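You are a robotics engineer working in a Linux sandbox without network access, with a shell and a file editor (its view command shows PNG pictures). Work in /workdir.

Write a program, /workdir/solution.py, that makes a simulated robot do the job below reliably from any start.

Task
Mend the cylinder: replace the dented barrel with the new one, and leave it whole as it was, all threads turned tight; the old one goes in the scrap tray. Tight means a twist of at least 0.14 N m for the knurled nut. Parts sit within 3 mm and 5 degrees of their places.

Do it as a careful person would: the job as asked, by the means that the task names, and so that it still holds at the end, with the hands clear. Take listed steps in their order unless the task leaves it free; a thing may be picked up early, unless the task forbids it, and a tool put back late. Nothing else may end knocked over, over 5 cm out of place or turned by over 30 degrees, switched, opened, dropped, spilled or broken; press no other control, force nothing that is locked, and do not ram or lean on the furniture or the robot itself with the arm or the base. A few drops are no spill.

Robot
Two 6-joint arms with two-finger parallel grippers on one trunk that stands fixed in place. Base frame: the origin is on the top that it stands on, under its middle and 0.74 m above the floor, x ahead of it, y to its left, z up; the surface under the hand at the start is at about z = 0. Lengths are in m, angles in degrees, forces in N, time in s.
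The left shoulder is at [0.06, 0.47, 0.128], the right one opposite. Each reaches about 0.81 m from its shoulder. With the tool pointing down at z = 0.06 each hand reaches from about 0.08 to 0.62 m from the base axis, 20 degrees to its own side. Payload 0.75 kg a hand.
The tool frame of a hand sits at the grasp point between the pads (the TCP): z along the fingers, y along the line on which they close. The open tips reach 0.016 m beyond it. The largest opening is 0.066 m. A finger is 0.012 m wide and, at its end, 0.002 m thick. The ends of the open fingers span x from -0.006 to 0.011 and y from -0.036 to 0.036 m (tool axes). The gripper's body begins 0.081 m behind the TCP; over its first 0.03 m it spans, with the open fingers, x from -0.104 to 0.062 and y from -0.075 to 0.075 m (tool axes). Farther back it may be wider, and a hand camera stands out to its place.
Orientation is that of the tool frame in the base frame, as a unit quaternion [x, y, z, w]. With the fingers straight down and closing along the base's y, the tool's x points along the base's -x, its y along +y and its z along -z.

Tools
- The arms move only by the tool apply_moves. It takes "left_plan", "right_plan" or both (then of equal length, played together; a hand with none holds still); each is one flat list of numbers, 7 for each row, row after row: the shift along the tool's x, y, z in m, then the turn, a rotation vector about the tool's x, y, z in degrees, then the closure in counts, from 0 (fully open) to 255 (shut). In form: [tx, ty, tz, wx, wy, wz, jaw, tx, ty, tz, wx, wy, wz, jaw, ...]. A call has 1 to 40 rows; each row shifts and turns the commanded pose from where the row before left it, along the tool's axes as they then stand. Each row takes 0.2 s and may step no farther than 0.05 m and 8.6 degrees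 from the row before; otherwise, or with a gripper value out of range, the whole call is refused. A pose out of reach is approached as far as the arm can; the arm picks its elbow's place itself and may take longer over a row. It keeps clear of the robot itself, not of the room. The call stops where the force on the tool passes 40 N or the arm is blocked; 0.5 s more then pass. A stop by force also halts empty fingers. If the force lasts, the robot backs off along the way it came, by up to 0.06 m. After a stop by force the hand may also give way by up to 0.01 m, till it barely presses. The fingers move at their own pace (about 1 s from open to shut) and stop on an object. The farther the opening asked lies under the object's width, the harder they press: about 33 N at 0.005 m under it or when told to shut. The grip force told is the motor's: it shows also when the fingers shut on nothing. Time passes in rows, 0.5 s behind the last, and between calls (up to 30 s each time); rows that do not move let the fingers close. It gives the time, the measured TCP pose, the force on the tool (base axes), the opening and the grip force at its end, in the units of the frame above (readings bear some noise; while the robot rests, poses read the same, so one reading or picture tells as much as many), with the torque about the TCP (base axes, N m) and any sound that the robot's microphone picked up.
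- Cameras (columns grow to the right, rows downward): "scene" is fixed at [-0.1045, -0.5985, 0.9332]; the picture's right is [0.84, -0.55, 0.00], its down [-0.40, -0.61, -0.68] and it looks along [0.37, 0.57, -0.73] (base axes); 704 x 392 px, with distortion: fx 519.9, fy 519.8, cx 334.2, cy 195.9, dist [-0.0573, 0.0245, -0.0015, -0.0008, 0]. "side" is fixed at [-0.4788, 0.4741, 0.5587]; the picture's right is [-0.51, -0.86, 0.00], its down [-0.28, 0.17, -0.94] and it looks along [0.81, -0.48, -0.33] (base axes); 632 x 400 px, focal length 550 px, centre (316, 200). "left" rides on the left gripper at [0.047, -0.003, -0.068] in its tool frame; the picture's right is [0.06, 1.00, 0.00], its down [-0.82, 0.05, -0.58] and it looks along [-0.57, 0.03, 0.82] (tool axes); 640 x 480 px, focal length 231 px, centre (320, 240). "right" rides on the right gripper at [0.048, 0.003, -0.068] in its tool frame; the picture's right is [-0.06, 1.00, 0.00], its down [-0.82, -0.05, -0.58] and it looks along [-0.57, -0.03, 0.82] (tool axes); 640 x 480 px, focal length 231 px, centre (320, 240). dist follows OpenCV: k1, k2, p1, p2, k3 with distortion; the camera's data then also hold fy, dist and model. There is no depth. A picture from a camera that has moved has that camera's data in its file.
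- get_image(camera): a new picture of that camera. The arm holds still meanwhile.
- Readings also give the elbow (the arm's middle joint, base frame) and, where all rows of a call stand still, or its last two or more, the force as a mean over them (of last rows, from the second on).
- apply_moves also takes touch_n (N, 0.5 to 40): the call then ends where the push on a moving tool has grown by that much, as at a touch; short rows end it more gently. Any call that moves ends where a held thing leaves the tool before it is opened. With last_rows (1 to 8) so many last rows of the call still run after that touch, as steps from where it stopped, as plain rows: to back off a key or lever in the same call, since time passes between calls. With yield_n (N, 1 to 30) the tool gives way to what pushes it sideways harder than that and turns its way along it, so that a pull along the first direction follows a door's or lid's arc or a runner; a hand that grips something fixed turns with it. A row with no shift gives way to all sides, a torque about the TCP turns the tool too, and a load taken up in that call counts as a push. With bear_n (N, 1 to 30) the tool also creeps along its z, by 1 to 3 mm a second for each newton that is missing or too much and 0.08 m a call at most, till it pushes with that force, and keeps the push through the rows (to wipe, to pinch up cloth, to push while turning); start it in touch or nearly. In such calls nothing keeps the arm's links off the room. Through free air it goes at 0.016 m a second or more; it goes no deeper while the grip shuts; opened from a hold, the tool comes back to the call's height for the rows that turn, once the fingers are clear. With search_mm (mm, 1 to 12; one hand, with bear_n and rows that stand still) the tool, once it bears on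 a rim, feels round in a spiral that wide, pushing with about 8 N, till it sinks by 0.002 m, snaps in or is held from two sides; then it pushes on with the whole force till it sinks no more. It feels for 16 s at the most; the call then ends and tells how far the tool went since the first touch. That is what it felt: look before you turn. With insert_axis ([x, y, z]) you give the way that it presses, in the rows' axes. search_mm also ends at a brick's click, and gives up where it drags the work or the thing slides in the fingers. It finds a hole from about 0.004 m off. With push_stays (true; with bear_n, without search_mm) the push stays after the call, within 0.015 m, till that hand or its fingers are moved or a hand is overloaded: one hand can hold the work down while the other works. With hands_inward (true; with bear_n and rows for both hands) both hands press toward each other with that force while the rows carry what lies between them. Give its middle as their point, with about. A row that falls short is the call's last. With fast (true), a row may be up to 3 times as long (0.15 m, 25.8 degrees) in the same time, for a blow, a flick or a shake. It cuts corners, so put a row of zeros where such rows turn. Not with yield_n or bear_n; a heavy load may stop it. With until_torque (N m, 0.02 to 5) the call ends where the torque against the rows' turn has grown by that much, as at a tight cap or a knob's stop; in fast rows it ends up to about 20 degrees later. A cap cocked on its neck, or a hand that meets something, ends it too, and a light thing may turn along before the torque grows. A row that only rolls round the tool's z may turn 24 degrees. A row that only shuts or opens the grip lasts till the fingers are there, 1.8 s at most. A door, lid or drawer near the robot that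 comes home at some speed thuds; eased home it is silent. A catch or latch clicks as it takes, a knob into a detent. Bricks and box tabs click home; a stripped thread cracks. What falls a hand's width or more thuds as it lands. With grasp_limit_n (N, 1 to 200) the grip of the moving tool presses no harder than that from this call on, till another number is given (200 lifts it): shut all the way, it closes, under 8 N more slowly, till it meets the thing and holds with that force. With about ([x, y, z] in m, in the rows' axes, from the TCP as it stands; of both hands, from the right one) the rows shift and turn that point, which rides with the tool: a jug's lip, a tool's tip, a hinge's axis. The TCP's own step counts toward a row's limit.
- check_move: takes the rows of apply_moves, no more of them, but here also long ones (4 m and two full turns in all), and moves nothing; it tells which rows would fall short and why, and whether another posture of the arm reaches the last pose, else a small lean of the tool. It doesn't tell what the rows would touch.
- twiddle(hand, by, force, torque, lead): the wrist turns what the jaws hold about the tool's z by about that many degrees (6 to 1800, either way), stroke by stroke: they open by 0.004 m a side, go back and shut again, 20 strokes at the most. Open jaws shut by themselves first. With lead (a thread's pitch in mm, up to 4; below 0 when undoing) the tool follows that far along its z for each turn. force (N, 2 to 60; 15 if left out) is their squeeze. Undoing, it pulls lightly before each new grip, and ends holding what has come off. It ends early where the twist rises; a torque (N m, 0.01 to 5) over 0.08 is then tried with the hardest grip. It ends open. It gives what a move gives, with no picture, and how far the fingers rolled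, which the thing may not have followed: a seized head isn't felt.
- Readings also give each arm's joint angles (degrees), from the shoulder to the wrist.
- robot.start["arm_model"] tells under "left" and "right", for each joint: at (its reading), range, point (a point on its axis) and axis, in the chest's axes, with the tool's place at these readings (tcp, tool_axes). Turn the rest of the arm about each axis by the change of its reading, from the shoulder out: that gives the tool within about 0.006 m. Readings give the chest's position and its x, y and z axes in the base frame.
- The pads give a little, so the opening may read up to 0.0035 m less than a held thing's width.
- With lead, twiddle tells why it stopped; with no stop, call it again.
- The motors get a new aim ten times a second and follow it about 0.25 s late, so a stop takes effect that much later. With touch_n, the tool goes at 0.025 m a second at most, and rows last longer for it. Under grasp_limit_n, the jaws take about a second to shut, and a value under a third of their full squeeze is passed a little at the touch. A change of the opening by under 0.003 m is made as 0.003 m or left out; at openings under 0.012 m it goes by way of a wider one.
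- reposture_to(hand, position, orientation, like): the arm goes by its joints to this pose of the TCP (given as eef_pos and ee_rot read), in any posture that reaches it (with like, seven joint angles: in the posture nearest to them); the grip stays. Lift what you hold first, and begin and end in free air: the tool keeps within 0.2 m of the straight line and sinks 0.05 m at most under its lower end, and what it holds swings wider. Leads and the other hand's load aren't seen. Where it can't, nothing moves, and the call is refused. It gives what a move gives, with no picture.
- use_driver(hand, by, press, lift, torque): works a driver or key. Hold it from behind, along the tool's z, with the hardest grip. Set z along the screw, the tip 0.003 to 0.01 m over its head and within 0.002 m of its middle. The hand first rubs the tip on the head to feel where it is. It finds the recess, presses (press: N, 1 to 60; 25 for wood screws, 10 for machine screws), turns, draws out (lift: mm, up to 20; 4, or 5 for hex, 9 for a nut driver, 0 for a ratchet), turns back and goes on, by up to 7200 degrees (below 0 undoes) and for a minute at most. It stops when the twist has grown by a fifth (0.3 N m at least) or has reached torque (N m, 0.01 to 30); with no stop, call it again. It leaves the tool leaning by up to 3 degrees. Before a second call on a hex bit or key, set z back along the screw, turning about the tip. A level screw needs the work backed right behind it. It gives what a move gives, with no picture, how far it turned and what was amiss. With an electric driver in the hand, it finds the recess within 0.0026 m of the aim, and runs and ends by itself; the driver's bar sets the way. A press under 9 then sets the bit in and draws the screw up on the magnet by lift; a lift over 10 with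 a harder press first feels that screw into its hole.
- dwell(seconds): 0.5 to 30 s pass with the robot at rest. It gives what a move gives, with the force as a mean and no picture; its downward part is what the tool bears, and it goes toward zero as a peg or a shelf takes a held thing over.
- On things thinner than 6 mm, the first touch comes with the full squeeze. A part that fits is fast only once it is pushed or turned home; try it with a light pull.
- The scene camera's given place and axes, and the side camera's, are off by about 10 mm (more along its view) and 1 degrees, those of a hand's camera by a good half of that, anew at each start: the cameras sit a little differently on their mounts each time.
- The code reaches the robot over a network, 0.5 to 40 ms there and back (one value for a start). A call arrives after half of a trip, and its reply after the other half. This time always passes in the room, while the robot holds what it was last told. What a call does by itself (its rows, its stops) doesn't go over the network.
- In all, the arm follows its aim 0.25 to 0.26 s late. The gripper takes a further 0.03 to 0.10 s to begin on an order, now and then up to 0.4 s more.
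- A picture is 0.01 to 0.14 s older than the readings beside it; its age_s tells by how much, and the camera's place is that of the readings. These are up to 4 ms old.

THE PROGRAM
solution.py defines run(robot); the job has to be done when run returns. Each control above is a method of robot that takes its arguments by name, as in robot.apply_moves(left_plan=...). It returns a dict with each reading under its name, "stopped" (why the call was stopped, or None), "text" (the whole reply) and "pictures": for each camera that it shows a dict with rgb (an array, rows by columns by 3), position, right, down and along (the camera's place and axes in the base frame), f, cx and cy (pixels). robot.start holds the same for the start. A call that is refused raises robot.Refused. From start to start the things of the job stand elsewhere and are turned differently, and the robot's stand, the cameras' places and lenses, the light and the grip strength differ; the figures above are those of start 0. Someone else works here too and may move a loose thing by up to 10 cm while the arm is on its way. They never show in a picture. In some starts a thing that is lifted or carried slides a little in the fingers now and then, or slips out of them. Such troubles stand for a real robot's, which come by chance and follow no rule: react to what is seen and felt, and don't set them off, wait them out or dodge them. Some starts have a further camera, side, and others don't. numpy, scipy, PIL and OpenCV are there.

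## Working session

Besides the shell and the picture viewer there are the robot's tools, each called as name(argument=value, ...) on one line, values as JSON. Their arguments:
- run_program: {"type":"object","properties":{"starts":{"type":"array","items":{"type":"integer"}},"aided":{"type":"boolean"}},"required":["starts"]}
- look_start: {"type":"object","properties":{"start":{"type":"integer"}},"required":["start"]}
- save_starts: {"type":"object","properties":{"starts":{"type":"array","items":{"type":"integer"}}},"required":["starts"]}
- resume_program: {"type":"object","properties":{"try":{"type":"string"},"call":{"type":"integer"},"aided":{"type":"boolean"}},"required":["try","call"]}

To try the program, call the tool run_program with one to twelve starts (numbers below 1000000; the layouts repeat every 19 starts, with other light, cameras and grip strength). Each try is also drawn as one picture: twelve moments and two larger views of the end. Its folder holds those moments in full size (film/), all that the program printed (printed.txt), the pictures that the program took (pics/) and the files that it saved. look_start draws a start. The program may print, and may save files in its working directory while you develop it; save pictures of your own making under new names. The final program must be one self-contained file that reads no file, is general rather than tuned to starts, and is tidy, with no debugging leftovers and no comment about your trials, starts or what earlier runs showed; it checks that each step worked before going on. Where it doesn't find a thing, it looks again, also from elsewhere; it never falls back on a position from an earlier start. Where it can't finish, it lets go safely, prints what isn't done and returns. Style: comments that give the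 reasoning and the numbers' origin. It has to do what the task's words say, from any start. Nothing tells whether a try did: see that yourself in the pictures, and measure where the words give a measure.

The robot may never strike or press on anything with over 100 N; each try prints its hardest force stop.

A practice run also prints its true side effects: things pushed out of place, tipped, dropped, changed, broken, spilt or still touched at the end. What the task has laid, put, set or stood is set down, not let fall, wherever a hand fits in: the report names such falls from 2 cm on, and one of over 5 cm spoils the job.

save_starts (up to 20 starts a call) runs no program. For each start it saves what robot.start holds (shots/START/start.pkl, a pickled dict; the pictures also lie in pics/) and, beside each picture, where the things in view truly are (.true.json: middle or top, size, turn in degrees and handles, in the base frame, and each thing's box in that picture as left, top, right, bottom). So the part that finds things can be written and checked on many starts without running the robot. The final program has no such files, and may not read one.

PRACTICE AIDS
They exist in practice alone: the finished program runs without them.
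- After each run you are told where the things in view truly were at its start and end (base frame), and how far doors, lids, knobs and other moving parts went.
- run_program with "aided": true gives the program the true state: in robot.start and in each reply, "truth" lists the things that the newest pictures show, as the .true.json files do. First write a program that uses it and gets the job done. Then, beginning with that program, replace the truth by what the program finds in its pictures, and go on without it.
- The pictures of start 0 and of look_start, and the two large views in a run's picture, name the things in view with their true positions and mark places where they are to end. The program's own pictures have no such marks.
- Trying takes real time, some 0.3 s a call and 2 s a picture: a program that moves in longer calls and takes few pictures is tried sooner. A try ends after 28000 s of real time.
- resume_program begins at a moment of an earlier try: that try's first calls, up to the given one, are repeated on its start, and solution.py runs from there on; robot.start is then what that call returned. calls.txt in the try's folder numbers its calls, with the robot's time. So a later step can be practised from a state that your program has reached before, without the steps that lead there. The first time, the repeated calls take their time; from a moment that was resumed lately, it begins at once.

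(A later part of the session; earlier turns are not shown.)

```bash
cd /workdir; sed -n 1,270p src/p7_job.py
```

```text
# ---------------------------------------------------------------- the job

ASIDE, SCRAP, SEAT, AGAIN = "to one side", "into the scrap tray", "onto the cylinder", "tightened once more"
# Where each hand looks over its half of the bench from: x, y to its own side, and its turn. HIGH clears the leaflet.
LOOKOUTS, PARKING, HIGH = [(0.21, 0.07, 0), (0.19, 0.15, 150), (0.14, 0.24, -20), (0.28, 0.3, -45), (0.3, 0.14, 0)], (0.3, 0.47, 0), 0.32
SWING = 168                           # a stroke goes this far either way, of the wrist's 175 degrees
STROKE = 2 * SWING / 360 * MM         # how far one stroke moves a nut
HOVER = 4 * MM                        # how far over its guide a part is lined up
TIGHT = 0.14                          # N m, as asked; one reading of it scatters by 0.025
IDLE = 0.08                           # N m: what the wrist's friction reads while it turns a loose nut


def upright(x, y, z, yaw):
    return shift(x, y, z) @ spin(yaw) @ FLIP


class Job:
    def __init__(self, robot):
        self.hands = [Hand(robot, name) for name in ("right", "left")]   # the hand last used comes first
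        self.bench, self.placed, self.parked = None, set(), set()
        self.steps, self.begun = [], False

    # -- getting about

    def fly_over(self, hand, T):
        """Up and across, each as a move of its own, so that the trailing arm cuts no corner."""
        tools = Planner(self.bench).route(hand, T)
        rise = tools[0][2, 3] - hand.tool[2, 3]
        if rise > 4 * MM:
            # A tilted hand may have to give up some of its tilt on the way up, so its reach is not checked.
            hand.go_through([shift(z=z) @ hand.tool for z in np.linspace(0, rise, 1 + math.ceil(rise / 0.025))[1:]])
        # Only up here is there always room to set the fingers for the next grasp.
        if not hand.part and hand.jaw != hand.ajar:
            hand.set_jaw(hand.ajar)
        hand.go_through(tools[1:])
        return tools[-1][2, 3] - T[2, 3]

    def travel(self, hand, T):
        if abs(self.fly_over(hand, T)) > 4 * MM:
            hand.go(T)

    def go_high(self, hand, x, y, yaw):
        T = hand.base @ upright(x, y * hand.side, HIGH, yaw * hand.side)
        if hand.tool[2, 3] > HIGH - 0.025 or self.bench is None:
            hand.go(T, 0.035)
        else:
            self.travel(hand, T)

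    def park(self, hand):
        if hand not in self.parked:
            self.go_high(hand, *PARKING)
            self.parked.add(hand)

    def use(self, hand):
        """Only one hand is over the work at a time."""
        self.hands.sort(key=lambda other: other is not hand)
        self.park(self.hands[1])
        self.parked.discard(hand)

    # -- looking

    def look(self, hand):
        """A new view. It also brings up to date where the hand is, and how a held part sits in the fingers."""
        pic = hand.picture()
        if hand.part:
            self.check_hold(hand, pic)
        if hand in self.placed:
            hand.locate(pic, self.bench.landmarks(), View(hand, pic).hiding)
        else:
            self.place_hand(hand, pic)
        return View(hand, pic)

    def place_hand(self, hand, pic):
        """Tie a hand to the cylinder for the first time. The first hand to see it fixes where it stands on the map."""
        score, seen = recognise(View(hand, pic))
        if score < 0.68:
            return
        if self.bench is None:
            self.bench = Bench(shift(*move(seen, [0, 0, NUT_SEAT * MM])[:2]) @ spin(heading(seen)))
        if abs(wrap(heading(seen) - heading(self.bench.stand))) > 90:
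            seen = seen @ spin(180)
        hand.correct(pic, self.bench.landmarks(), [], seen @ inv(self.bench.stand))
        self.placed.add(hand)

    def check_hold(self, hand, pic):
        """A held part can slide along the pads and pitch between them, but hardly move in any other way."""
        part = hand.part
        if not hand.grips:
            raise Trouble(f"the {part.name} has slipped out of the fingers")
        spread = spread_of([2, 0.5, 2], [0.5, 2, 0.5])
        best = fit_thing(pic, hand.mount, part.shape, hand.hold, spread, pivot=np.eye(4))
        if best[0] < 0.85:
            slides = np.arange(-12, 12.1, 1.2) * MM
            holds = grid_of(slides, [0], slides, [0], np.arange(-20, 21, 2), [0]) @ hand.hold
            points, ways = visible_edges(pic, inv(hand.hold) @ hand.mount, [(part.shape, np.eye(4))])
            for hold in holds[np.argsort(-scan(pic, hand.mount, points[::2], ways[::2], holds, 2))[:3]]:
                score, hold = fit_thing(pic, hand.mount, part.shape, hold, spread, pivot=np.eye(4))
                best = max(best, (score - 0.03, hold), key=first)
        hand.hold_score = best[0]  #dev
        if best[0] > 0.55:
            hand.hold = best[1]

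    def survey(self, hands):
        """Views from all lookouts of these hands; the trays and the map are brought up to date."""
        views = []
        for hand in list(hands):
            self.use(hand)
            own = []
            for lookout in 2 * LOOKOUTS:
                if len(own) < len(LOOKOUTS):
                    self.go_high(hand, *lookout)
                    view = self.look(hand)
                    own += [view] * (hand in self.placed)
            if not own:
                raise Trouble(f"the {hand.name} camera does not find the cylinder")
            views += own
        self.bench.origin = twist(np.mean([untwist(hand.base) for hand in self.placed], axis=0))
        self.bench.scrap_tray.find(views)
        self.bench.parts_tray.find(views)
        self.bench.note(views)
        return views

    def confirm(self, part, view):
        """Make sure that a part shows where it was last seen; a nut may also be higher or lower on its thread."""
        guesses = [(T, 0) for T in [part.pose] + self.bench.seats(part, part.play)] if part.mounted else [(part.pose, 12)]
        score, T = max((self.bench.sight(view, part, *guess) for guess in guesses), key=first)
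        part.score = score  #dev
        # An empty place scores 0.2 or so; a find that the fingers have not borne out yet has to do better than a known one.
        if score < (0.6 if part.sought else 0.45):
            raise Missing(part, view)
        part.seen_at(T)

    def hunt(self, part, views=()):
        """Find a part that is not where it was: with the hand at work and, unless that leaves no doubt, also with the other."""
        views = list(views)
        for hand, needed in zip(list(self.hands), (SURE, LIKELY)):
            views += self.survey([hand])
            T = self.bench.search(views, part, needed)
            if T is not None:
                part.seen_at(T)
                part.sought.append(part.middle)
                return self.inspect(part)
        part.laid = None
        raise Trouble(f"the {part.name} is nowhere to be seen")

    def inspect(self, part):
        """Only a close look tells for sure where a part is and which way up."""
        ways = self.takings(part)
        if ways:
            hand, turn, grasp = ways[0][1:]
            self.hover(hand, part, turn, grasp)
        else:
            hand, _, tools = Planner(self.bench, part).rolling(self.hands)
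            self.use(hand)
            hand.grasp = None
            self.fly_over(hand, tools[0])
        view = self.look(hand)
        T = self.bench.search([view], part, 0.6, near=True)
        if T is None:
            raise Missing(part, view)
        part.seen_at(T)
        if ways:
            part.tried.pop()

    # -- taking and putting

    def takings(self, part):
        return Planner(self.bench, part).takings(self.hands, part.pose, part.mounted)

    def hover(self, hand, part, turn, grasp):
        """Go to where the part would be lifted to. Returns that height over the grasp, and the one at which the fingers just clear it."""
        self.use(hand)
        tool = part.pose @ spin(turn) @ grasp.pose
        hand.grasp, hand.axis, part.turn = grasp, tool[:3, 2], turn
        part.tried.append(tool[:3, 0])
        over = part.span(part.pose)[1] - tool[2, 3] + TIP + 7 * MM
        height = max(part.way_out(part.pose, part.mounted), over)
        self.travel(hand, shift(z=height) @ tool)
        return height, over

    def reach_for(self, hand, part, turn, grasp):
        """Bring the open fingers round a part, looking at it on the way down."""
        planned, inside = part.pose, spin(turn) @ grasp.pose
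        height, over = self.hover(hand, part, turn, grasp)
        while True:
            view = self.look(hand)
            self.confirm(part, view)
            off = norm(part.pose[:3, 3] - planned[:3, 3])
            if off > 15 * MM or off > 3 * MM and Planner(self.bench, part).costs(hand, part.pose, part.mounted, grasp)[turn // 3] == math.inf:
                raise Missing(part, view)
            if height < over + 10 * MM:
                break
            height = over
            hand.go(shift(z=height) @ part.pose @ inside, 0.012)
        hand.settle(shift(z=height) @ part.pose @ inside, 1.2 * MM, 4 * MM, 1.5)
        if hand.feel_to(part.pose @ inside, 6 * MM) > 4 * MM:
            raise Trouble(f"the fingers touched something on their way to the {part.name}")
        hand.settle(part.pose @ inside, 0.7 * MM)

    def draw(self, hand, part, start):
        """Grip a part. If it is on the rods, returns whether it follows a light pull."""
        hand.set_jaw(SHUT)
        if not hand.grips:
            raise Trouble(f"the fingers did not close on the {part.name}")
        return not part.mounted or hand.feel_to(shift(z=12 * MM) @ start, 4 * MM) < 6 * MM

    def take(self, hand, part, turn, grasp):
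        self.reach_for(hand, part, turn, grasp)
        inside, on_thread = spin(turn) @ grasp.pose, part.mounted and part.play
        # A nut that only rests on its rod can bind if it is turned back, so one that looks loose is pulled first.
        free = not (on_thread and part.rise < part.play - 1.5 * MM) and self.draw(hand, part, part.pose @ inside)
        if on_thread and not free:
            self.unscrew(hand, part)
            free = self.draw(hand, part, part.pose @ inside)
        if not free:
            raise Trouble(f"the {part.name} does not come off")
        hand.part, hand.hold, self.bench.lifted = part, inv(grasp.pose), part
        part.tried, part.sought = [], []
        hand.go(shift(z=part.way_out(part.pose, part.mounted)) @ part.pose @ inside, 0.006 if part.mounted else 0.012)
        self.look(hand)

    def goals(self, part, where, hands):
        if where == SEAT:
            return [part.seat]
        if where == SCRAP:
            return [self.bench.on_floor(part, self.bench.scrap_tray.pose)]
        # On the arm's own side of the cylinder, and far enough from it for the gripper's body to turn.
        towards = (hands[0].shoulder - self.bench.stand[:3, 3]) * [1, 1, 0]
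        return Planner(self.bench, part).spots(hands, self.bench.stand[:3, 3] + 0.17 * towards / norm(towards), 30, 0.02, part.play)

    def put(self, hand, where, stop=None):
        """Carry the held part to its place (or to a stop on the way there), lower it till it touches, and let go."""
        part, bench = hand.part, self.bench
        for _ in range(3):
            goals = stop or self.goals(part, where, [hand])
            # The hand makes up for a part's slide in the fingers, except in a quarter turn, which leaves it no room for that.
            grasp = hand.grasp if tip_of(part.pose) else Grasp(inv(hand.hold), hand.grasp.width, hand.grasp.opening)
            planner = Planner(bench, part)
            goal = planner.placing(hand, grasp, part.turn, goals)[1]
            # A part that sits deep in the fingers leaves their tips no room; they may then touch down just before it.
            goal = planner.placing(hand, hand.grasp, part.turn, goals)[1] if goal is None else goal
            if goal is None:
                break
            if tip_of(part.pose):
                goal = bench.on_floor(part, goal @ grasp.pose @ hand.hold)
            mounted = goals[0] is part.seat
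            self.travel(hand, shift(z=part.way_out(goal, mounted)) @ goal @ inv(hand.hold))
            if self.still_there(hand, goal) and (self.fit_on(hand, goal) if mounted else self.set_down(hand, goal)):
                return self.let_go(hand)
        raise Trouble(f"the {part.name} does not go {where}")

    def still_there(self, hand, goal):
        """Look, and if the goal is in a tray that has been moved, find that tray again."""
        view = self.look(hand)
        if all(tray.confirm(view) for tray in self.bench.trays() if tray.covers(goal)):
            return True
        self.survey([hand])
        return False

    def thread_on(self, hand, goal, level, within):
        """Line the held part up by eye just over a guide that ends at this level, and lower it 4 mm onto that."""
        crossing = shift(z=level - goal[2, 3]) @ goal
        hand.feel_to(shift(z=HOVER) @ crossing @ inv(hand.hold), 10 * MM)
        for _ in range(4):
            self.look(hand)
            before = hand.q
            if hand.settle(hand.raised(crossing @ inv(hand.hold), HOVER), within, 1.5 * MM, 1.0, hand.hold) and norm(hand.q - before) < 0.02:
                break
        middle = hand.middle
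        for depth in (4.5 * MM, 6 * MM):
```

```bash
cd /workdir; sed -n 270,510p src/p7_job.py
```

```text
        for depth in (4.5 * MM, 6 * MM):
            hand.dip(hand.held[2, 3] - level + depth)
            if hand.held[2, 3] < level - 2.5 * MM:
                return True
        hand.middle = middle
        return False

    def fit_on(self, hand, goal):
        """Each part has to find the rods' tips and, if it is a barrel, then the piston."""
        part = hand.part
        levels = [level * MM for level in (ROD_TOP, PISTON_TOP) if level * MM > goal[2, 3]]
        if not all(self.thread_on(hand, goal, level, (0.35 if part.play else 0.6) * MM) for level in levels):
            return False
        return part.play or hand.feel_to(shift(z=-1 * MM) @ goal @ inv(hand.hold), 5 * MM) < 3 * MM

    def set_down(self, hand, goal):
        hand.go(shift(z=15 * MM) @ goal @ inv(hand.hold), 0.006)
        if not self.still_there(hand, goal):
            return False
        hand.settle(shift(z=15 * MM) @ goal @ inv(hand.hold), 1.5 * MM, 4 * MM, 1.0, hand.hold)
        if hand.feel_to(shift(z=-1.5 * MM) @ goal @ inv(hand.hold), 2.5 * MM) < 6 * MM:
            return True
        # Something lies there that the map did not know of.
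        self.bench.bare &= footprint(goal, 0, 0) > 0.02
        return False

    def let_go(self, hand):
        part = hand.part
        part.seen_at(hand.held @ spin(-part.turn))
        part.laid = tip_of(part.pose)
        hand.part = self.bench.lifted = None
        self.back_off(hand, part)

    def back_off(self, hand, part):
        """Open the fingers, rise till they are over the part, and see how it stands."""
        hand.set_jaw(hand.ajar)
        hand.go(shift(z=part.span(part.pose)[1] - hand.tool[2, 3] + TIP + 10 * MM) @ hand.tool, 0.008)
        self.confirm(part, self.look(hand))

    def roll_out(self, part):
        """Feel for a lying part's back with the shut fingertips, and roll it away from what is in the hand's way."""
        hand, grasp, tools = Planner(self.bench, part).rolling(self.hands)
        self.use(hand)
        hand.grasp = grasp
        self.travel(hand, shift(z=0.06) @ tools[0])
        self.look(hand)
        hand.go(shift(z=12 * MM) @ tools[0], 0.008)
        hand.settle(shift(z=12 * MM) @ tools[0], 1.2 * MM, 4 * MM, 1.5)
        if hand.feel_to(shift(z=-2 * MM) @ tools[0], 2.5 * MM) < 8 * MM:
            hand.go_through(shift(z=hand.tool[2, 3] - tools[0, 2, 3] - 2 * MM) @ tools)
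        hand.go(shift(z=0.04) @ hand.tool, 0.008)
        hand.grasp = None

    def arrived(self, part, where):
        if where == SEAT:
            return part.mounted and part.rise < part.play + 3 * MM
        if where == SCRAP:
            return self.bench.scrap_tray.covers(pose(part.middle), part.radius - 5 * MM) and part.span(part.pose)[0] < 10 * MM
        return part.pose[2, 2] > 0.999 and part.span(part.pose)[0] < 10 * MM

    def bring(self, part, where):
        """Move a part, in several legs if need be."""
        for _ in range(6):
            if self.arrived(part, where):
                return
            ways = self.takings(part)
            if not ways:
                self.roll_out(part)
                self.hunt(part)
                continue
            goals = self.goals(part, where, self.hands[:1] if part.play else self.hands)
            hand, turn, grasp, leg = Planner(self.bench, part).transfer(self.hands, ways, goals)
            self.take(hand, part, turn, grasp)
            self.put(hand, where, None if leg is goals else leg)
        raise Trouble(f"the {part.name} does not stay where it is put")

    # -- the nuts

    def regrip(self, hand, nut, rise, roll):
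        """Swing the opened fingers back round the nut, and centre them on it again."""
        hand.roll_to(roll, hand.ajar)
        axes = hand.tool[:3, :3]
        hand.settle(pose(move(nut.seat, (rise + nut.grip) * UP), rot(np.cross(axes[:, 2], hand.axis)) @ axes), 0.9 * MM, 2 * MM, 1.0)

    def unscrew(self, hand, nut):
        """Ends with the fingers as they came, and the nut resting loose on its rod. A turn too many does no harm."""
        roll = hand.roll
        for rise in np.arange(nut.rise - 1.5 * MM if nut.rise > 2 * MM else 0, nut.play + 0.45 * MM, STROKE):
            self.regrip(hand, nut, min(rise + STROKE / 2, nut.play), SWING)
            hand.roll_to(-SWING, SHUT)
            nut.pose = nut.seat @ shift(z=min(rise + STROKE, nut.play))
        self.regrip(hand, nut, nut.play, roll)

    def screw_down(self, hand, nut):
        """Quick strokes while the nut is well off its seat, then slow ones, which a rise in torque ends in time."""
        for rise in min(nut.rise, nut.play) - STROKE * np.arange(10):
            self.regrip(hand, nut, max(rise - STROKE / 2, 0), -SWING)
            quick = rise > 1.8 * STROKE
            if hand.roll_to(SWING, SHUT, 23.9 if quick else 9, until_torque=0.12 if quick else 0.08):
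                # The stop has left the arm's aim in doubt, and a grip that is off centre would pull sideways.
                hand.set_jaw(hand.ajar)
                hand.anchor()
                if self.tighten(hand, nut, max(rise - STROKE / 2, 0)):
                    return
        raise Trouble(f"{nut.name} does not come tight")

    def tighten(self, hand, nut, rise):
        """Once the nut bears, each step of 3 degrees adds about 0.02 N m, so the thread gets little more than it needs."""
        self.regrip(hand, nut, rise, -20)
        hand.set_jaw(SHUT)
        twists, place = [0.0] * 8, hand.tool[:3, 3]
        # Pads that slip on the knurl walk off the nut.
        while hand.roll < SWING - 6 and hand.grips and norm(hand.tool[:3, 3] - place) < 3 * MM:
            hand.roll_to(hand.roll + (3 if np.mean(twists[-3:]) > 0.02 else 6), SHUT)
            twists.append(hand.torque - IDLE)
            nut.torques = twists[8:] + [norm(hand.tool[:3, 3] - place) * 100]  #dev
            # A weak grip slips a little sooner; a long run of readings then makes up for the smaller margin.
            if np.mean(twists[-3:]) > TIGHT + 0.045 or np.mean(twists[-8:]) > TIGHT + 0.015:
                return hand.grips
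        return False

    def fasten(self, nut, again):
        self.bring(nut, SEAT)
        ways = self.takings(nut)
        if not ways:
            raise Trouble(f"no hand reaches {nut.name}")
        hand, turn, grasp = ways[0][1:]
        self.reach_for(hand, nut, turn, grasp)
        if not (again and self.tighten(hand, nut, 0)):
            self.screw_down(hand, nut)
        nut.pose = nut.seat
        self.back_off(hand, nut)
        if not nut.seated:
            self.inspect(nut)
        if not nut.seated:
            self.bring(nut, ASIDE)
            raise Trouble(f"{nut.name} jammed before it was down")

    # -- the whole

    def recover(self):
        """Set down what the hand still holds, or else draw the fingers up out of the work."""
        hand = self.hands[0]
        if hand.part and hand.grips:
            try:
                return self.put(hand, ASIDE, [hand.part.pose] if tip_of(hand.part.pose) else None)
            except Trouble:
                if hand.part and hand.grips:
                    raise
        lost, hand.part, self.bench.lifted = hand.part, None, None
        hand.set_jaw(hand.ajar)
        if hand.tool[2, 3] < 0.21:
            hand.go(shift(z=0.02) @ hand.tool, 0.008)
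        if lost:
            lost.pose, lost.mounted, lost.laid = None, False, None
            # A barrel may have landed on either end, so the old one's red band is no longer to be relied on.
            lost.shape = NEW_BARREL if lost.tube else lost.shape

    def persist(self, part, where):
        """Try a step till it works, finding the part anew after each mishap."""
        views = [] if part.pose is None else None
        for _ in range(8):
            try:
                if views is not None:
                    self.recover()
                    self.hunt(part, views)
                return self.fasten(part, where == AGAIN) if part.play and where != ASIDE else self.bring(part, where)
            except MISHAPS as trouble:
                print(f"{trouble}; looking again")
                views = getattr(trouble, "views", [])
        raise Trouble(f"gave up on the {part.name}")

    def get_bearings(self):
        for hand in self.hands:
            hand.picture()
            hand.anchor()
        for _ in range(2):
            views = self.survey(self.hands)
            T = self.bench.search(views, self.bench.new, LIKELY, tips=[0])
            if T is not None and self.bench.scrap_tray.pose is not None:
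                self.bench.new.seen_at(T)
                self.hands.sort(key=lambda hand: norm(hand.shoulder - self.bench.stand[:3, 3]))
                return
        raise Trouble("the new barrel or the scrap tray is nowhere to be seen")

    def review(self):
        """Of all that the job has moved, only the dented barrel is still loose, so it may have been moved since."""
        old = self.bench.old
        hand = min(self.hands, key=lambda hand: norm(hand.shoulder - old.middle))
        score, T = max((self.bench.sight(view, old, old.pose, 12) for view in self.survey([hand])), key=first)
        old.pose = T if score > 0.6 else None
        self.persist(old, SCRAP)

    def mend(self):
        if self.bench is None:  #dev
            self.begin()  #dev
        while self.steps:
            self.persist(*self.steps[0])
            self.steps.pop(0)
        self.review()
        for hand in self.hands:
            self.park(hand)

    def begin(self):
        self.get_bearings()
        bench = self.bench
        self.steps = [(part, ASIDE) for part in bench.nuts + [bench.cover]] + [(bench.old, SCRAP)]
        self.steps += [(part, SEAT) for part in [bench.new, bench.cover] + bench.nuts]
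        # The later nuts press the cover down and so take some load off the earlier ones.
        self.steps += [(nut, AGAIN) for nut in bench.nuts]
        self.begun = True

    def give_up(self):
        """Leave the hands empty and clear of the work. A part that can be taken nowhere is lowered where it is."""
        if self.bench is None:
            return
        hand = self.hands[0]
        with suppress(*MISHAPS):
            self.recover()
        if hand.part:
            with suppress(*MISHAPS):
                hand.feel_to(shift(z=-hand.part.span(hand.held)[0]) @ hand.tool, 3.5 * MM)
            with suppress(*MISHAPS):
                self.let_go(hand)
        for hand in self.hands:
            with suppress(*MISHAPS):
                self.park(hand)


def run(robot):
    job = Job(robot)
    try:
        job.begin()
        job.mend()
        print("The new barrel is in, all four nuts are tight, and the dented barrel is in the scrap tray.")
    except MISHAPS as trouble:
        job.give_up()
        left = "; ".join(f"{part.name} {where}" for part, where in job.steps)
        print(f"Cannot finish: {trouble}. Not done: {left or ('the last check' if job.begun else 'all of the job')}.")
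```

```bash
cd /workdir; head -5 runs/045_start217/calls.txt | cut -c1-300; grep -n -i "stop\|block" runs/045_start217/calls.txt | cut -c1-260 | tail -30; ls runs/045_start217/pics | tail -60 | tr '\n' ' '; ls runs/045_start217/film
```

```text
1 0.1 s get_image
2 0.9 s reposture_to
3 0.9 s get_image
4 1.7 s reposture_to
5 2.8 s apply_moves
865_right.json 865_right.png 867_right.json 867_right.png 878_right.json 878_right.png 882_right.json 882_right.png 884_right.json 884_right.png 886_right.json 886_right.png 888_right.json 888_right.png 890_right.json 890_right.png 892_right.json 892_right.png 894_right.json 894_right.png 896_right.json 896_right.png 903_right.json 903_right.png 907_right.json 907_right.png 909_right.json 909_right.png 932_right.json 932_right.png 934_right.json 934_right.png 945_right.json 945_right.png 948_right.json 948_right.png 950_right.json 950_right.png 952_right.json 952_right.png 954_right.json 954_right.png 956_right.json 956_right.png 958_right.json 958_right.png 960_right.json 960_right.png 962_right.json 962_right.png 974_right.json 974_right.png 978_right.json 978_right.png 980_right.json 980_right.png 995_right.json 995_right.png 997_right.json 997_right.png 00_0s.png
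01_51s.png
02_120s.png
03_173s.png
04_275s.png
05_392s.png
06_606s.png
07_837s.png
08_1033s.png
09_1209s.png
10_1495s.png
11_1732s.png
```

```bash
cd /workdir; cat src/p3_hand.py
```

```text
# ---------------------------------------------------------------- one arm

OPEN, SHUT, WIDEST = 0, 255, 66 * MM
TIP = 16 * MM                                             # the fingertips lie this far beyond the TCP
FLIP = pose(axes=np.diag([-1.0, 1.0, -1.0]))              # fingers down, camera on the robot's side
SLACK = np.radians([0.13, 1.05, 0.42, 0.1, 0.27, 0.17])  # half the dead band that friction gives each joint
SAG = np.radians([0.5, 2.0, 1.2, 0.6, 0.8, 0.6])         # the most that gravity and chance shift those bands
LOCAL_ERROR = spread_of(0.7, 0.15)                        # what joint offsets leave unexplained
WAIST = math.radians(76.5)                                # check_move: at 77 degrees the arm meets the trunk


class Trouble(Exception):
    """A step did not work out."""


class Missing(Trouble):
    """A part does not show where it should."""

    def __init__(self, part, view):
        super().__init__(f"the {part.name} is not where it was")
        self.views = [view]


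MISHAPS = (Trouble, ValueError)   # a picture that shows too little can leave a fit without a solution


class Hand:
    """An arm with its camera. Poses are the hand's true ones, as far as the pictures have shown them.

    The motors' readings are off by a shifted base, an offset in each joint and a small rest that changes from
    place to place; a Kalman filter learns all three from pictures of the cylinder.
    """

    def __init__(self, robot, name):
        self.robot, self.name = robot, name
        start = robot.start
        model = start["arm_model"][name]
        chest = pose(start["chest position"], np.array(start["chest axes"]).T)
        self.live = [k for k, (low, high) in enumerate(model["range"]) if high > low]
        self.limits = np.radians(np.array(model["range"])[self.live])
        self.limits[0, 1] = WAIST
        self.rest = np.radians(np.array(model["at"])[self.live])
        self.axes = np.array(model["axis"])[self.live] @ chest[:3, :3].T
        self.axes /= np.linalg.norm(self.axes, axis=1, keepdims=True)
        self.pivots = move(chest, np.array(model["point"])[self.live])
        self.rest_pose = chest @ pose(model["tcp"], Rotation.from_matrix(np.array(model["tool_axes"]).T).as_matrix())
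        self.arm_length = norm(self.pivots[2] - self.pivots[1]) + norm(self.pivots[4] - self.pivots[2])
        self.hand_length = norm(self.rest_pose[:3, 3] - self.pivots[4])
        self.side = np.sign(self.pivots[1, 1])
        self.sense = np.sign(self.axes[5] @ self.rest_pose[:3, 2])
        self.given_mount = inv(self.rest_pose) @ Picture(start["pictures"][name]).given
        self.mount = self.wood = self.softness = None
        self.part = self.hold = self.grasp = None            # what it holds, that part's pose in it, and how it took it
        self.axis = -UP                                      # the way that the fingers point while they turn a nut
        self.errors = np.zeros(18)
        self.doubt = linalg.block_diag(spread_of([25, 25, 6], [0.3, 0.3, 3]), np.eye(6) * math.radians(2.5) ** 2, LOCAL_ERROR)
        self.q, self.jaw, self.reply = self.rest.copy(), OPEN, start
        self.gap = start[name + "_finger_gap"]
        self.aim, self.middle = self.rest.copy(), np.zeros(6)

    # -- kinematics

    def forward(self, q):
        """The pose that the motors would read, and its Jacobian."""
        T, J = np.eye(4), np.zeros((6, 6))
        for k in range(6):
            J[:3, k], J[3:, k] = move(T, self.pivots[k]), T[:3, :3] @ self.axes[k]
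            R = rot(self.axes[k] * (q[k] - self.rest[k]))
            T = T @ pose(self.pivots[k] - R @ self.pivots[k], R)
        T = T @ self.rest_pose
        J[:3] = np.cross(J[3:].T, T[:3, 3] - J[:3].T).T
        return T, J

    def inverse(self, T, q, limits):
        """Joint angles near q for a pose, and by how much they miss it (m; a degree counts as 0.5 mm)."""
        q, weight = q.copy(), np.array([1, 1, 1, 0.03, 0.03, 0.03])
        for _ in range(40):
            F, J = self.forward(q)
            miss = weight * np.r_[T[:3, 3] - F[:3, 3], rotvec(T[:3, :3] @ F[:3, :3].T)]
            J = J * weight[:, None]
            # A joint that is at its end and would go farther is left out.
            for _ in range(2):
                step = np.linalg.solve(J.T @ J + 1e-7 * np.eye(6), J.T @ miss)
                J[:, np.where(step > 0, q >= limits[:, 1], q <= limits[:, 0])] = 0
            q = np.clip(q + step * min(1.0, 0.4 / max(abs(step).max(), 1e-9)), *limits.T)
            if abs(step).max() < 1e-5:
                break
        return q, norm(miss)

    def tool_at(self, q, errors):
        return twist(errors[:6]) @ self.forward(q + errors[6:12])[0] @ twist(errors[12:])

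    @property
    def tool(self):
        return self.tool_at(self.q, self.errors)

    @property
    def base(self):
        """The robot's base frame on the map."""
        return shift(*self.errors[:2]) @ spin(math.degrees(self.errors[5]))

    @property
    def shoulder(self):
        return move(self.base, self.pivots[1])

    @property
    def camera(self):
        return self.tool @ self.mount

    @property
    def held(self):
        return self.tool @ self.hold

    def joints_for(self, T, near):
        e = self.errors
        q, miss = self.inverse(inv(twist(e[:6])) @ T @ inv(twist(e[12:])), near + e[6:12], self.limits + e[6:12, None])
        return q - e[6:12], miss

    def waist_for(self, wrists):
        """What the first joint reads with the wrist at these places, taken from the shoulder."""
        x, y = np.moveaxis(wrists[..., :2] @ self.base[:2, :2], -1, 0)
        return np.arctan2(-self.side * y, x) - self.errors[6]

    def slope(self):
        """How the tool's pose, in its own axes, changes with each of the 18 errors."""
        back = inv(self.tool)
        return np.array([untwist(back @ self.tool_at(self.q, self.errors + d)) for d in 1e-5 * np.eye(18)]).T / 1e-5

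    # -- readings

    def read(self, reply):
        """Take the joint angles from a reply, refined by its TCP position, which has more digits."""
        self.reply, self.gap = reply, reply[self.name + "_finger_gap"]
        q = np.radians(np.array(reply[self.name + "_joint angles"])[self.live])
        F, J = self.forward(q)
        turn = Rotation.from_quat(reply[self.name + "_ee_rot"]).as_matrix()
        weight = 1 / np.array([0.12 * MM] * 3 + [0.0008] * 3)
        miss = np.r_[reply[self.name + "_eef_pos"] - F[:3, 3], rotvec(turn @ F[:3, :3].T)]
        q = q + np.linalg.lstsq(np.r_[J * weight[:, None], np.eye(6) / 0.0007], np.r_[miss * weight, np.zeros(6)], rcond=None)[0]
        # The local error fades with the way travelled (over about 0.1 m), and every move adds a little doubt about it.
        keep = math.exp(-norm((q - self.q) * [4, 4, 4, 2, 2, 0.7]))
        fade = np.r_[np.ones(12), np.full(6, keep)]
        self.errors, self.doubt = self.errors * fade, self.doubt * np.outer(fade, fade)
        self.doubt[12:, 12:] += (1.03 - keep ** 2) * LOCAL_ERROR
        self.q = q

    def picture(self):
        """A new picture, in which the fingers are marked as hiding what lies behind them."""
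        pic = Picture(self.robot.get_image(camera=self.name)["pictures"][self.name])
        if self.mount is None:
            self.mount, self.wood = self.find_mount(pic), wood_tint(pic)
            self.softness = self.find_softness(pic)
        pic.sharpen(self.softness)
        mask = np.zeros(pic.free.shape, np.uint8)
        for side in (-1, 1):
            outline = (FINGER_OUTLINE + [0, self.gap / 2, 0]) * [1, side, 1]
            cv2.fillPoly(mask, [np.rint(pic.project(move(inv(self.mount), outline))).astype(np.int32)], 1)
        pic.free = cv2.dilate(mask, np.ones((7, 7), np.uint8)) == 0
        return pic

    def find_mount(self, pic):
        """Where the camera truly sits on the hand, from the dark outline of the open fingers."""
        fingers, back = finger_shape(self.gap), inv(self.given_mount)
        points, ways = fingers.points[::2], fingers.ways[::2]
        flesh = np.outer(np.sign(points[:, 1]), [0, self.gap / 2 + 8 * MM, 0]) + [4 * MM, 0, -5 * MM]
        pixels, inward = in_picture(pic, self.given_mount, points, ways)
        inward *= np.sign((inward * (pic.project(move(back, flesh)) - pixels)).sum(1, keepdims=True))
        grey = cv2.GaussianBlur(np.log(pic.image.mean(2) + 20), (0, 0), 1.5)
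        best = np.zeros(3)
        for span, step in ((18, 2), (2.8, 0.7)):
            axis = np.arange(-span, span + 1e-9, step) * MM
            grid = best + np.stack(np.meshgrid(axis, axis, axis), -1).reshape(-1, 3)
            pixels = pic.project(move(back, points - grid[:, None]))
            dark, light = [ndimage.map_coordinates(grey, np.moveaxis(pixels + d * inward, -1, 0)[::-1], order=0, mode="nearest")
                           for d in (2.5 * step, -2.5 * step)]
            best = grid[np.clip(light - dark, -0.5, 0.5).sum(1).argmax()]
        camera = pose(best) @ self.given_mount
        M, _ = fit_pose(lambda M: (move(M, fingers.points), fingers.ways @ M[:3, :3].T), pic, camera, camera,
                        spread_of(4, 1), [4, 3, 3, 2, 2, 1.5, 1, 1, 0.8, 0.8])
        if support(pic, camera, [(fingers, M)])[0] < 0.6:
            raise Trouble(f"the {self.name} camera does not show the fingers clearly")
        return inv(M) @ camera

    def find_softness(self, pic):
        """How much sharpening brings this camera's edges to the contrast of a crisp one's, which are 0.75 pixels wide."""
        fingers = finger_shape(self.gap)
        slopes = pic.contrast(*in_picture(pic, self.mount, fingers.points, fingers.ways), 5)[1]
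        width = np.median(0.5 * slopes.sum(1) / slopes.max(1)) / math.sqrt(2 * math.pi)
        return float(np.clip(3 * (width - 0.75), 0, 2))

    def locate(self, pic, things, hiding=()):
        """Correct the hand's pose from a picture of things that stand fixed. Returns whether they were recognised."""
        tool, camera, slope = self.tool, self.camera, self.slope()
        dice, best = np.random.default_rng(0), (0.0, None)
        for attempt in range(6):
            wide = slope @ self.doubt @ slope.T + (spread_of(1.5, 0.4) if attempt else spread_of(0.2, 0.05))
            guess = tool @ twist(dice.multivariate_normal(np.zeros(6), wide) * (attempt > 1)) @ inv(tool)
            points, ways = visible_edges(pic, camera, moved(guess, things), hiding)
            if len(points) < 80:
                continue
            # Three standard deviations of the picture's shift, for things 0.15 m away.
            reach = 3 * pic.f * math.sqrt(np.trace(wide[3:, 3:]) / 3 + np.trace(wide[:3, :3]) / 3 / 0.15 ** 2)
            if reach > 5:
                guess = best_shift(pic, camera, points, ways, min(round(reach), 40)) @ guess
            M, _ = fit_pose(lambda M: visible_edges(pic, camera, moved(M @ guess, things), hiding), pic, camera, tool,
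                            4 * wide, [3, 3, 2, 2, 1.5, 1.5, 1, 1] if reach > 5 else [2, 1.5, 1.5, 1, 1])
            best = max(best, (support(pic, camera, moved(M @ guess, things), hiding)[0], M @ guess), key=first)
            if best[0] > 0.75:
                break
        self.score = best[0]  #dev
        if best[0] > 0.66:
            self.correct(pic, things, hiding, best[1])
        return best[0] > 0.66

    def correct(self, pic, things, hiding, motion):
        """The filter's update, for things that appear moved by about `motion` from their true places."""
        tool, camera, slope, before = self.tool, self.camera, self.slope(), self.errors
        M, noise = fit_pose(lambda M: visible_edges(pic, camera, moved(M @ motion, things), hiding), pic, camera, tool,
                            spread_of(10, 3), [1, 0.8, 0.8])
        seen = inv(M @ motion) @ tool
        gain = self.doubt @ slope.T @ np.linalg.inv(slope @ self.doubt @ slope.T + noise + spread_of(0.05, 0.02))
        # Large corrections are not linear, so the update is repeated about its own result.
        for _ in range(3):
            self.errors = before + gain @ (untwist(inv(self.tool) @ seen) + slope @ (self.errors - before))
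        self.doubt = self.doubt - gain @ slope @ self.doubt
        self.doubt = (self.doubt + self.doubt.T) / 2

    # -- moving

    def anchor(self):
        """Rows count from a commanded pose that is never told. This sets it outright, to where the arm rests."""
        self.aim = np.clip(self.q + self.middle, *self.limits.T)
        T, like = self.forward(self.aim)[0], np.zeros(7)
        like[self.live] = np.degrees(self.aim)
        try:
            self.read(self.robot.reposture_to(hand=self.name, position=T[:3, 3].tolist(), like=like.tolist(),
                                              orientation=Rotation.from_matrix(T[:3, :3]).as_quat().tolist()))
        except self.robot.Refused as refusal:
            raise Trouble(f"the {self.name} arm is stuck: {refusal}") from refusal

    def call(self, rows, aim, **options):
        """Play rows that end at this aim. Returns whether a rise in torque ended them; any other stop is trouble."""
        try:
            reply = self.robot.apply_moves(**{self.name + "_plan": [float(x) for row in rows for x in row]}, **options)
        except self.robot.Refused as refusal:
            raise Trouble(f"a move was refused: {refusal}") from refusal
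        self.read(reply)
        stopped = reply["stopped"]
        self.aim = self.q.copy() if stopped else aim
        if stopped and "torque grew" in stopped:
            return True
        if stopped or "out of reach" in reply["text"]:
            self.anchor()
            raise Trouble(stopped or f"the {self.name} arm fell short")
        return False

    def follow(self, path):
        """Go through these joint angles, one row each, leading every joint by its dead band.

        A joint that is to stay is aimed near the middle of its band, as it would creep at the edge.
        """
        aims, q, travel = [self.aim], self.q, np.zeros(6)
        lead = 0.3 * np.clip(self.aim - q - self.middle, -SLACK, SLACK)
        for goal in path:
            step = goal - q
            lead = np.where(abs(step) > 3e-4, np.sign(step) * SLACK, lead)
            travel = np.where(step * travel >= 0, travel + step, step)
            q, aim = goal, np.clip(goal + self.middle + lead, self.limits[:, 0] + 0.003, self.limits[:, 1] + 0.002)
            d = untwist(inv(self.forward(aims[-1])[0]) @ self.forward(aim)[0])
            count = math.ceil(max(norm(d[:3]) / 0.04, norm(d[3:]) / math.radians(8), 1e-6))
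            aims += list(np.linspace(aims[-1], aim, count + 1)[1:])
        for begin in range(0, len(aims) - 1, 39):
            part = aims[begin:begin + 40]
            poses = [self.forward(aim)[0] for aim in part]
            steps = [untwist(inv(a) @ b) for a, b in zip(poses, poses[1:])] + [np.zeros(6)]
            self.call([[*d[:3], *np.degrees(d[3:]), self.jaw] for d in steps], part[-1])
        # What a driven joint falls short by is partly chance and partly the band's middle, which moves with gravity.
        self.middle = self.middle + np.select([abs(travel) > 0.03, abs(travel) > 3e-4], [0.7, 0.35]) * (q - self.q)
        lag = self.aim - self.q
        self.middle = np.clip(np.clip(self.middle, lag - 1.1 * SLACK - 0.002, lag + 1.1 * SLACK + 0.002), -SAG, SAG)

    def line_to(self, T, step):
        """Poses along the straight line from here to T, where a turn about the fingers goes the way the wrist allows."""
        # Near half a turn of the wrist, the guess may lie at the wrong end of its range.
        for sign in (1, -1):
            last, miss = self.joints_for(T, self.guess_joints(T) * [1, 1, 1, 1, 1, sign])
            if miss < 3 * MM:
                break
        else:
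            raise Trouble(f"the {self.name} hand cannot reach {np.round(T[:3, 3], 3)}")
        here, turn = self.tool[:3, 3], abs(last - self.q)
        count = 1 + math.ceil(max(norm(T[:3, 3] - here) / step, (turn[0] + turn[5]) / math.radians(7), turn[3:5].sum() / math.radians(5), 1e-6))
        tools = np.array([self.tool_at(q, self.errors) for q in np.linspace(self.q, last, count)])
        tools[:, :3, 3] = np.linspace(here, T[:3, 3], count)
        return tools

    def guess_joints(self, T):
        """A first guess for the inverse kinematics: elbow up, waist towards T, wrist roll within its range."""
        q = np.radians([0, 5, 85, 0, 90, 0])
        for joint in (0, 5):
            F, J = self.forward(q)
            have, want = (F[:2, 3] - self.pivots[1, :2], T[:2, 3] - self.shoulder[:2]) if joint == 0 else (F[:2, 1], T[:2, 1])
            q[joint] = math.atan2(have[0] * want[1] - have[1] * want[0], have @ want) * np.sign(J[5, joint])
        return q

    def go_through(self, tools):
        path = [self.q]
        for T in tools:
            path.append(self.joints_for(T, path[-1])[0])
        self.follow(path[1:])

    def go(self, T, step=0.025):
        self.go_through(self.line_to(T, step)[1:])

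    def feel_to(self, T, stride):
        """Go straight up or down to T in short legs, and stop where something is in the way. Returns how far short that was.

        The arm is soft, so it falls short where it is blocked; in free air it does so by up to half a degree of the shoulder.
        Near the shoulder it is stiffer and the force tells sooner: friction changes that by under 10 N from leg to leg.
        """
        way = T[2, 3] - self.tool[2, 3]
        blocked = max(math.radians(0.7) * abs(self.forward(self.q)[1][2, 1]), 3.5 * MM)
        middle, pushes, pressing = self.middle, [], False

        def short():
            return (T[2, 3] - self.tool[2, 3]) * np.sign(way)

        for left in np.r_[np.linspace(abs(way), 0, 1 + math.ceil(abs(way) / stride))[1:], -1.5 * MM]:
            if left >= 0 or short() > 2 * MM:
                self.go(shift(z=-left * np.sign(way)) @ T, 0.004)
                pushes.append(-np.sign(way) * self.reply[self.name + "_force"][2])
                pressing = pushes[-1] > min(pushes) + 10
                if short() - left > (1.2 * MM if pressing else blocked):
                    break
                if short() - left < 1.2 * MM and not pressing:
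                    middle = self.middle
        way_left = max(short(), 0.0)
        if pressing or way_left > 1.2 * MM:
            # Take the push off, or the arm would spring forward as the fingers open.
            self.middle = middle
            self.follow([self.q])
        return way_left

    def raised(self, T, height):
        """The pose from which the shoulder alone lowers the hand by this much, to T."""
        q = self.joints_for(T, self.q)[0]
        q[1] += height / self.forward(q)[1][2, 1]
        return self.tool_at(q, self.errors)

    def dip(self, depth):
        """Lower the hand by the shoulder alone. All other joints stick, so it keeps to its line within 0.2 mm or so."""
        self.follow([self.q - np.eye(6)[1] * depth / self.forward(self.q)[1][2, 1]])

    def settle(self, T, within=0.5 * MM, along=1.5 * MM, degrees=0.8, point=np.eye(4), tries=12):
        """Trim the pose till `point` (a pose in the hand) is where T would bring it. Returns whether it got there.

        Each move ends some tenths of a millimetre off by chance, and the more so the more the big joints take part.
        """
        allowed = np.r_[within, within, along, np.radians([degrees, degrees, degrees])]
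        for attempt in range(tries + 1):
            def miss(q):
                return untwist(inv(T @ point) @ self.tool_at(q, self.errors) @ point) / allowed

            now = miss(self.q)
            if max(norm(now[:2]), abs(now[2]), norm(now[3:5]), abs(now[5])) < 1:
                return True
            slope = np.array([miss(self.q + d) - now for d in 1e-5 * np.eye(6)]).T / 1e-5
            for joints in ([0, 4], [0, 3, 4, 5], [0, 2, 3, 4, 5], [0, 1, 2, 3, 4, 5]):
                step = np.zeros(6)
                step[joints] = -np.linalg.lstsq(slope[:, joints], now, rcond=None)[0]
                if abs(now + slope @ step).max() < 0.6:
                    break
            if attempt < tries:
                self.follow([np.clip(self.q + step * min(1.0, 0.02 / abs(step).max()), *self.limits.T)])
        return False

    @property
    def grips(self):
        """The pads give, so the opening reads up to 3.5 mm short."""
        return self.jaw == SHUT and max(self.grasp.width - 4 * MM, 0.5 * MM) < self.gap < self.grasp.width + 2.5 * MM

    @property
    def ajar(self):
        """The jaw's value that frees the part: 243 counts span the full opening."""
        return OPEN if self.grasp is None else float(243 * (1 - self.grasp.opening / WIDEST))

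    def set_jaw(self, jaw):
        self.jaw = jaw
        self.call([[0] * 6 + [jaw]] * 2, self.aim)

    @property
    def roll(self):
        """The last joint's aim in degrees; it grows clockwise as seen from behind the hand, as when doing up a nut."""
        return self.sense * math.degrees(self.aim[5])

    def roll_to(self, roll, jaw, step=23.9, **options):
        """Set the fingers, then turn the last joint alone. Returns whether a rise in torque ended that."""
        turn = roll - self.roll
        count = max(1, min(37, math.ceil(abs(turn) / step)))
        rows = [[0] * 6 + [jaw]] * (jaw != self.jaw) + [[0] * 5 + [turn / count, jaw]] * count + [[0] * 6 + [jaw]] * 2
        self.jaw = jaw
        return self.call(rows, np.r_[self.aim[:5], self.sense * math.radians(roll)], **options)

    @property
    def torque(self):
        """The torque that the hand puts on what it holds, about the fingers' axis; positive when doing up."""
        return -float(self.forward(self.q)[0][:3, 2] @ self.reply[self.name + "_moment"])
```

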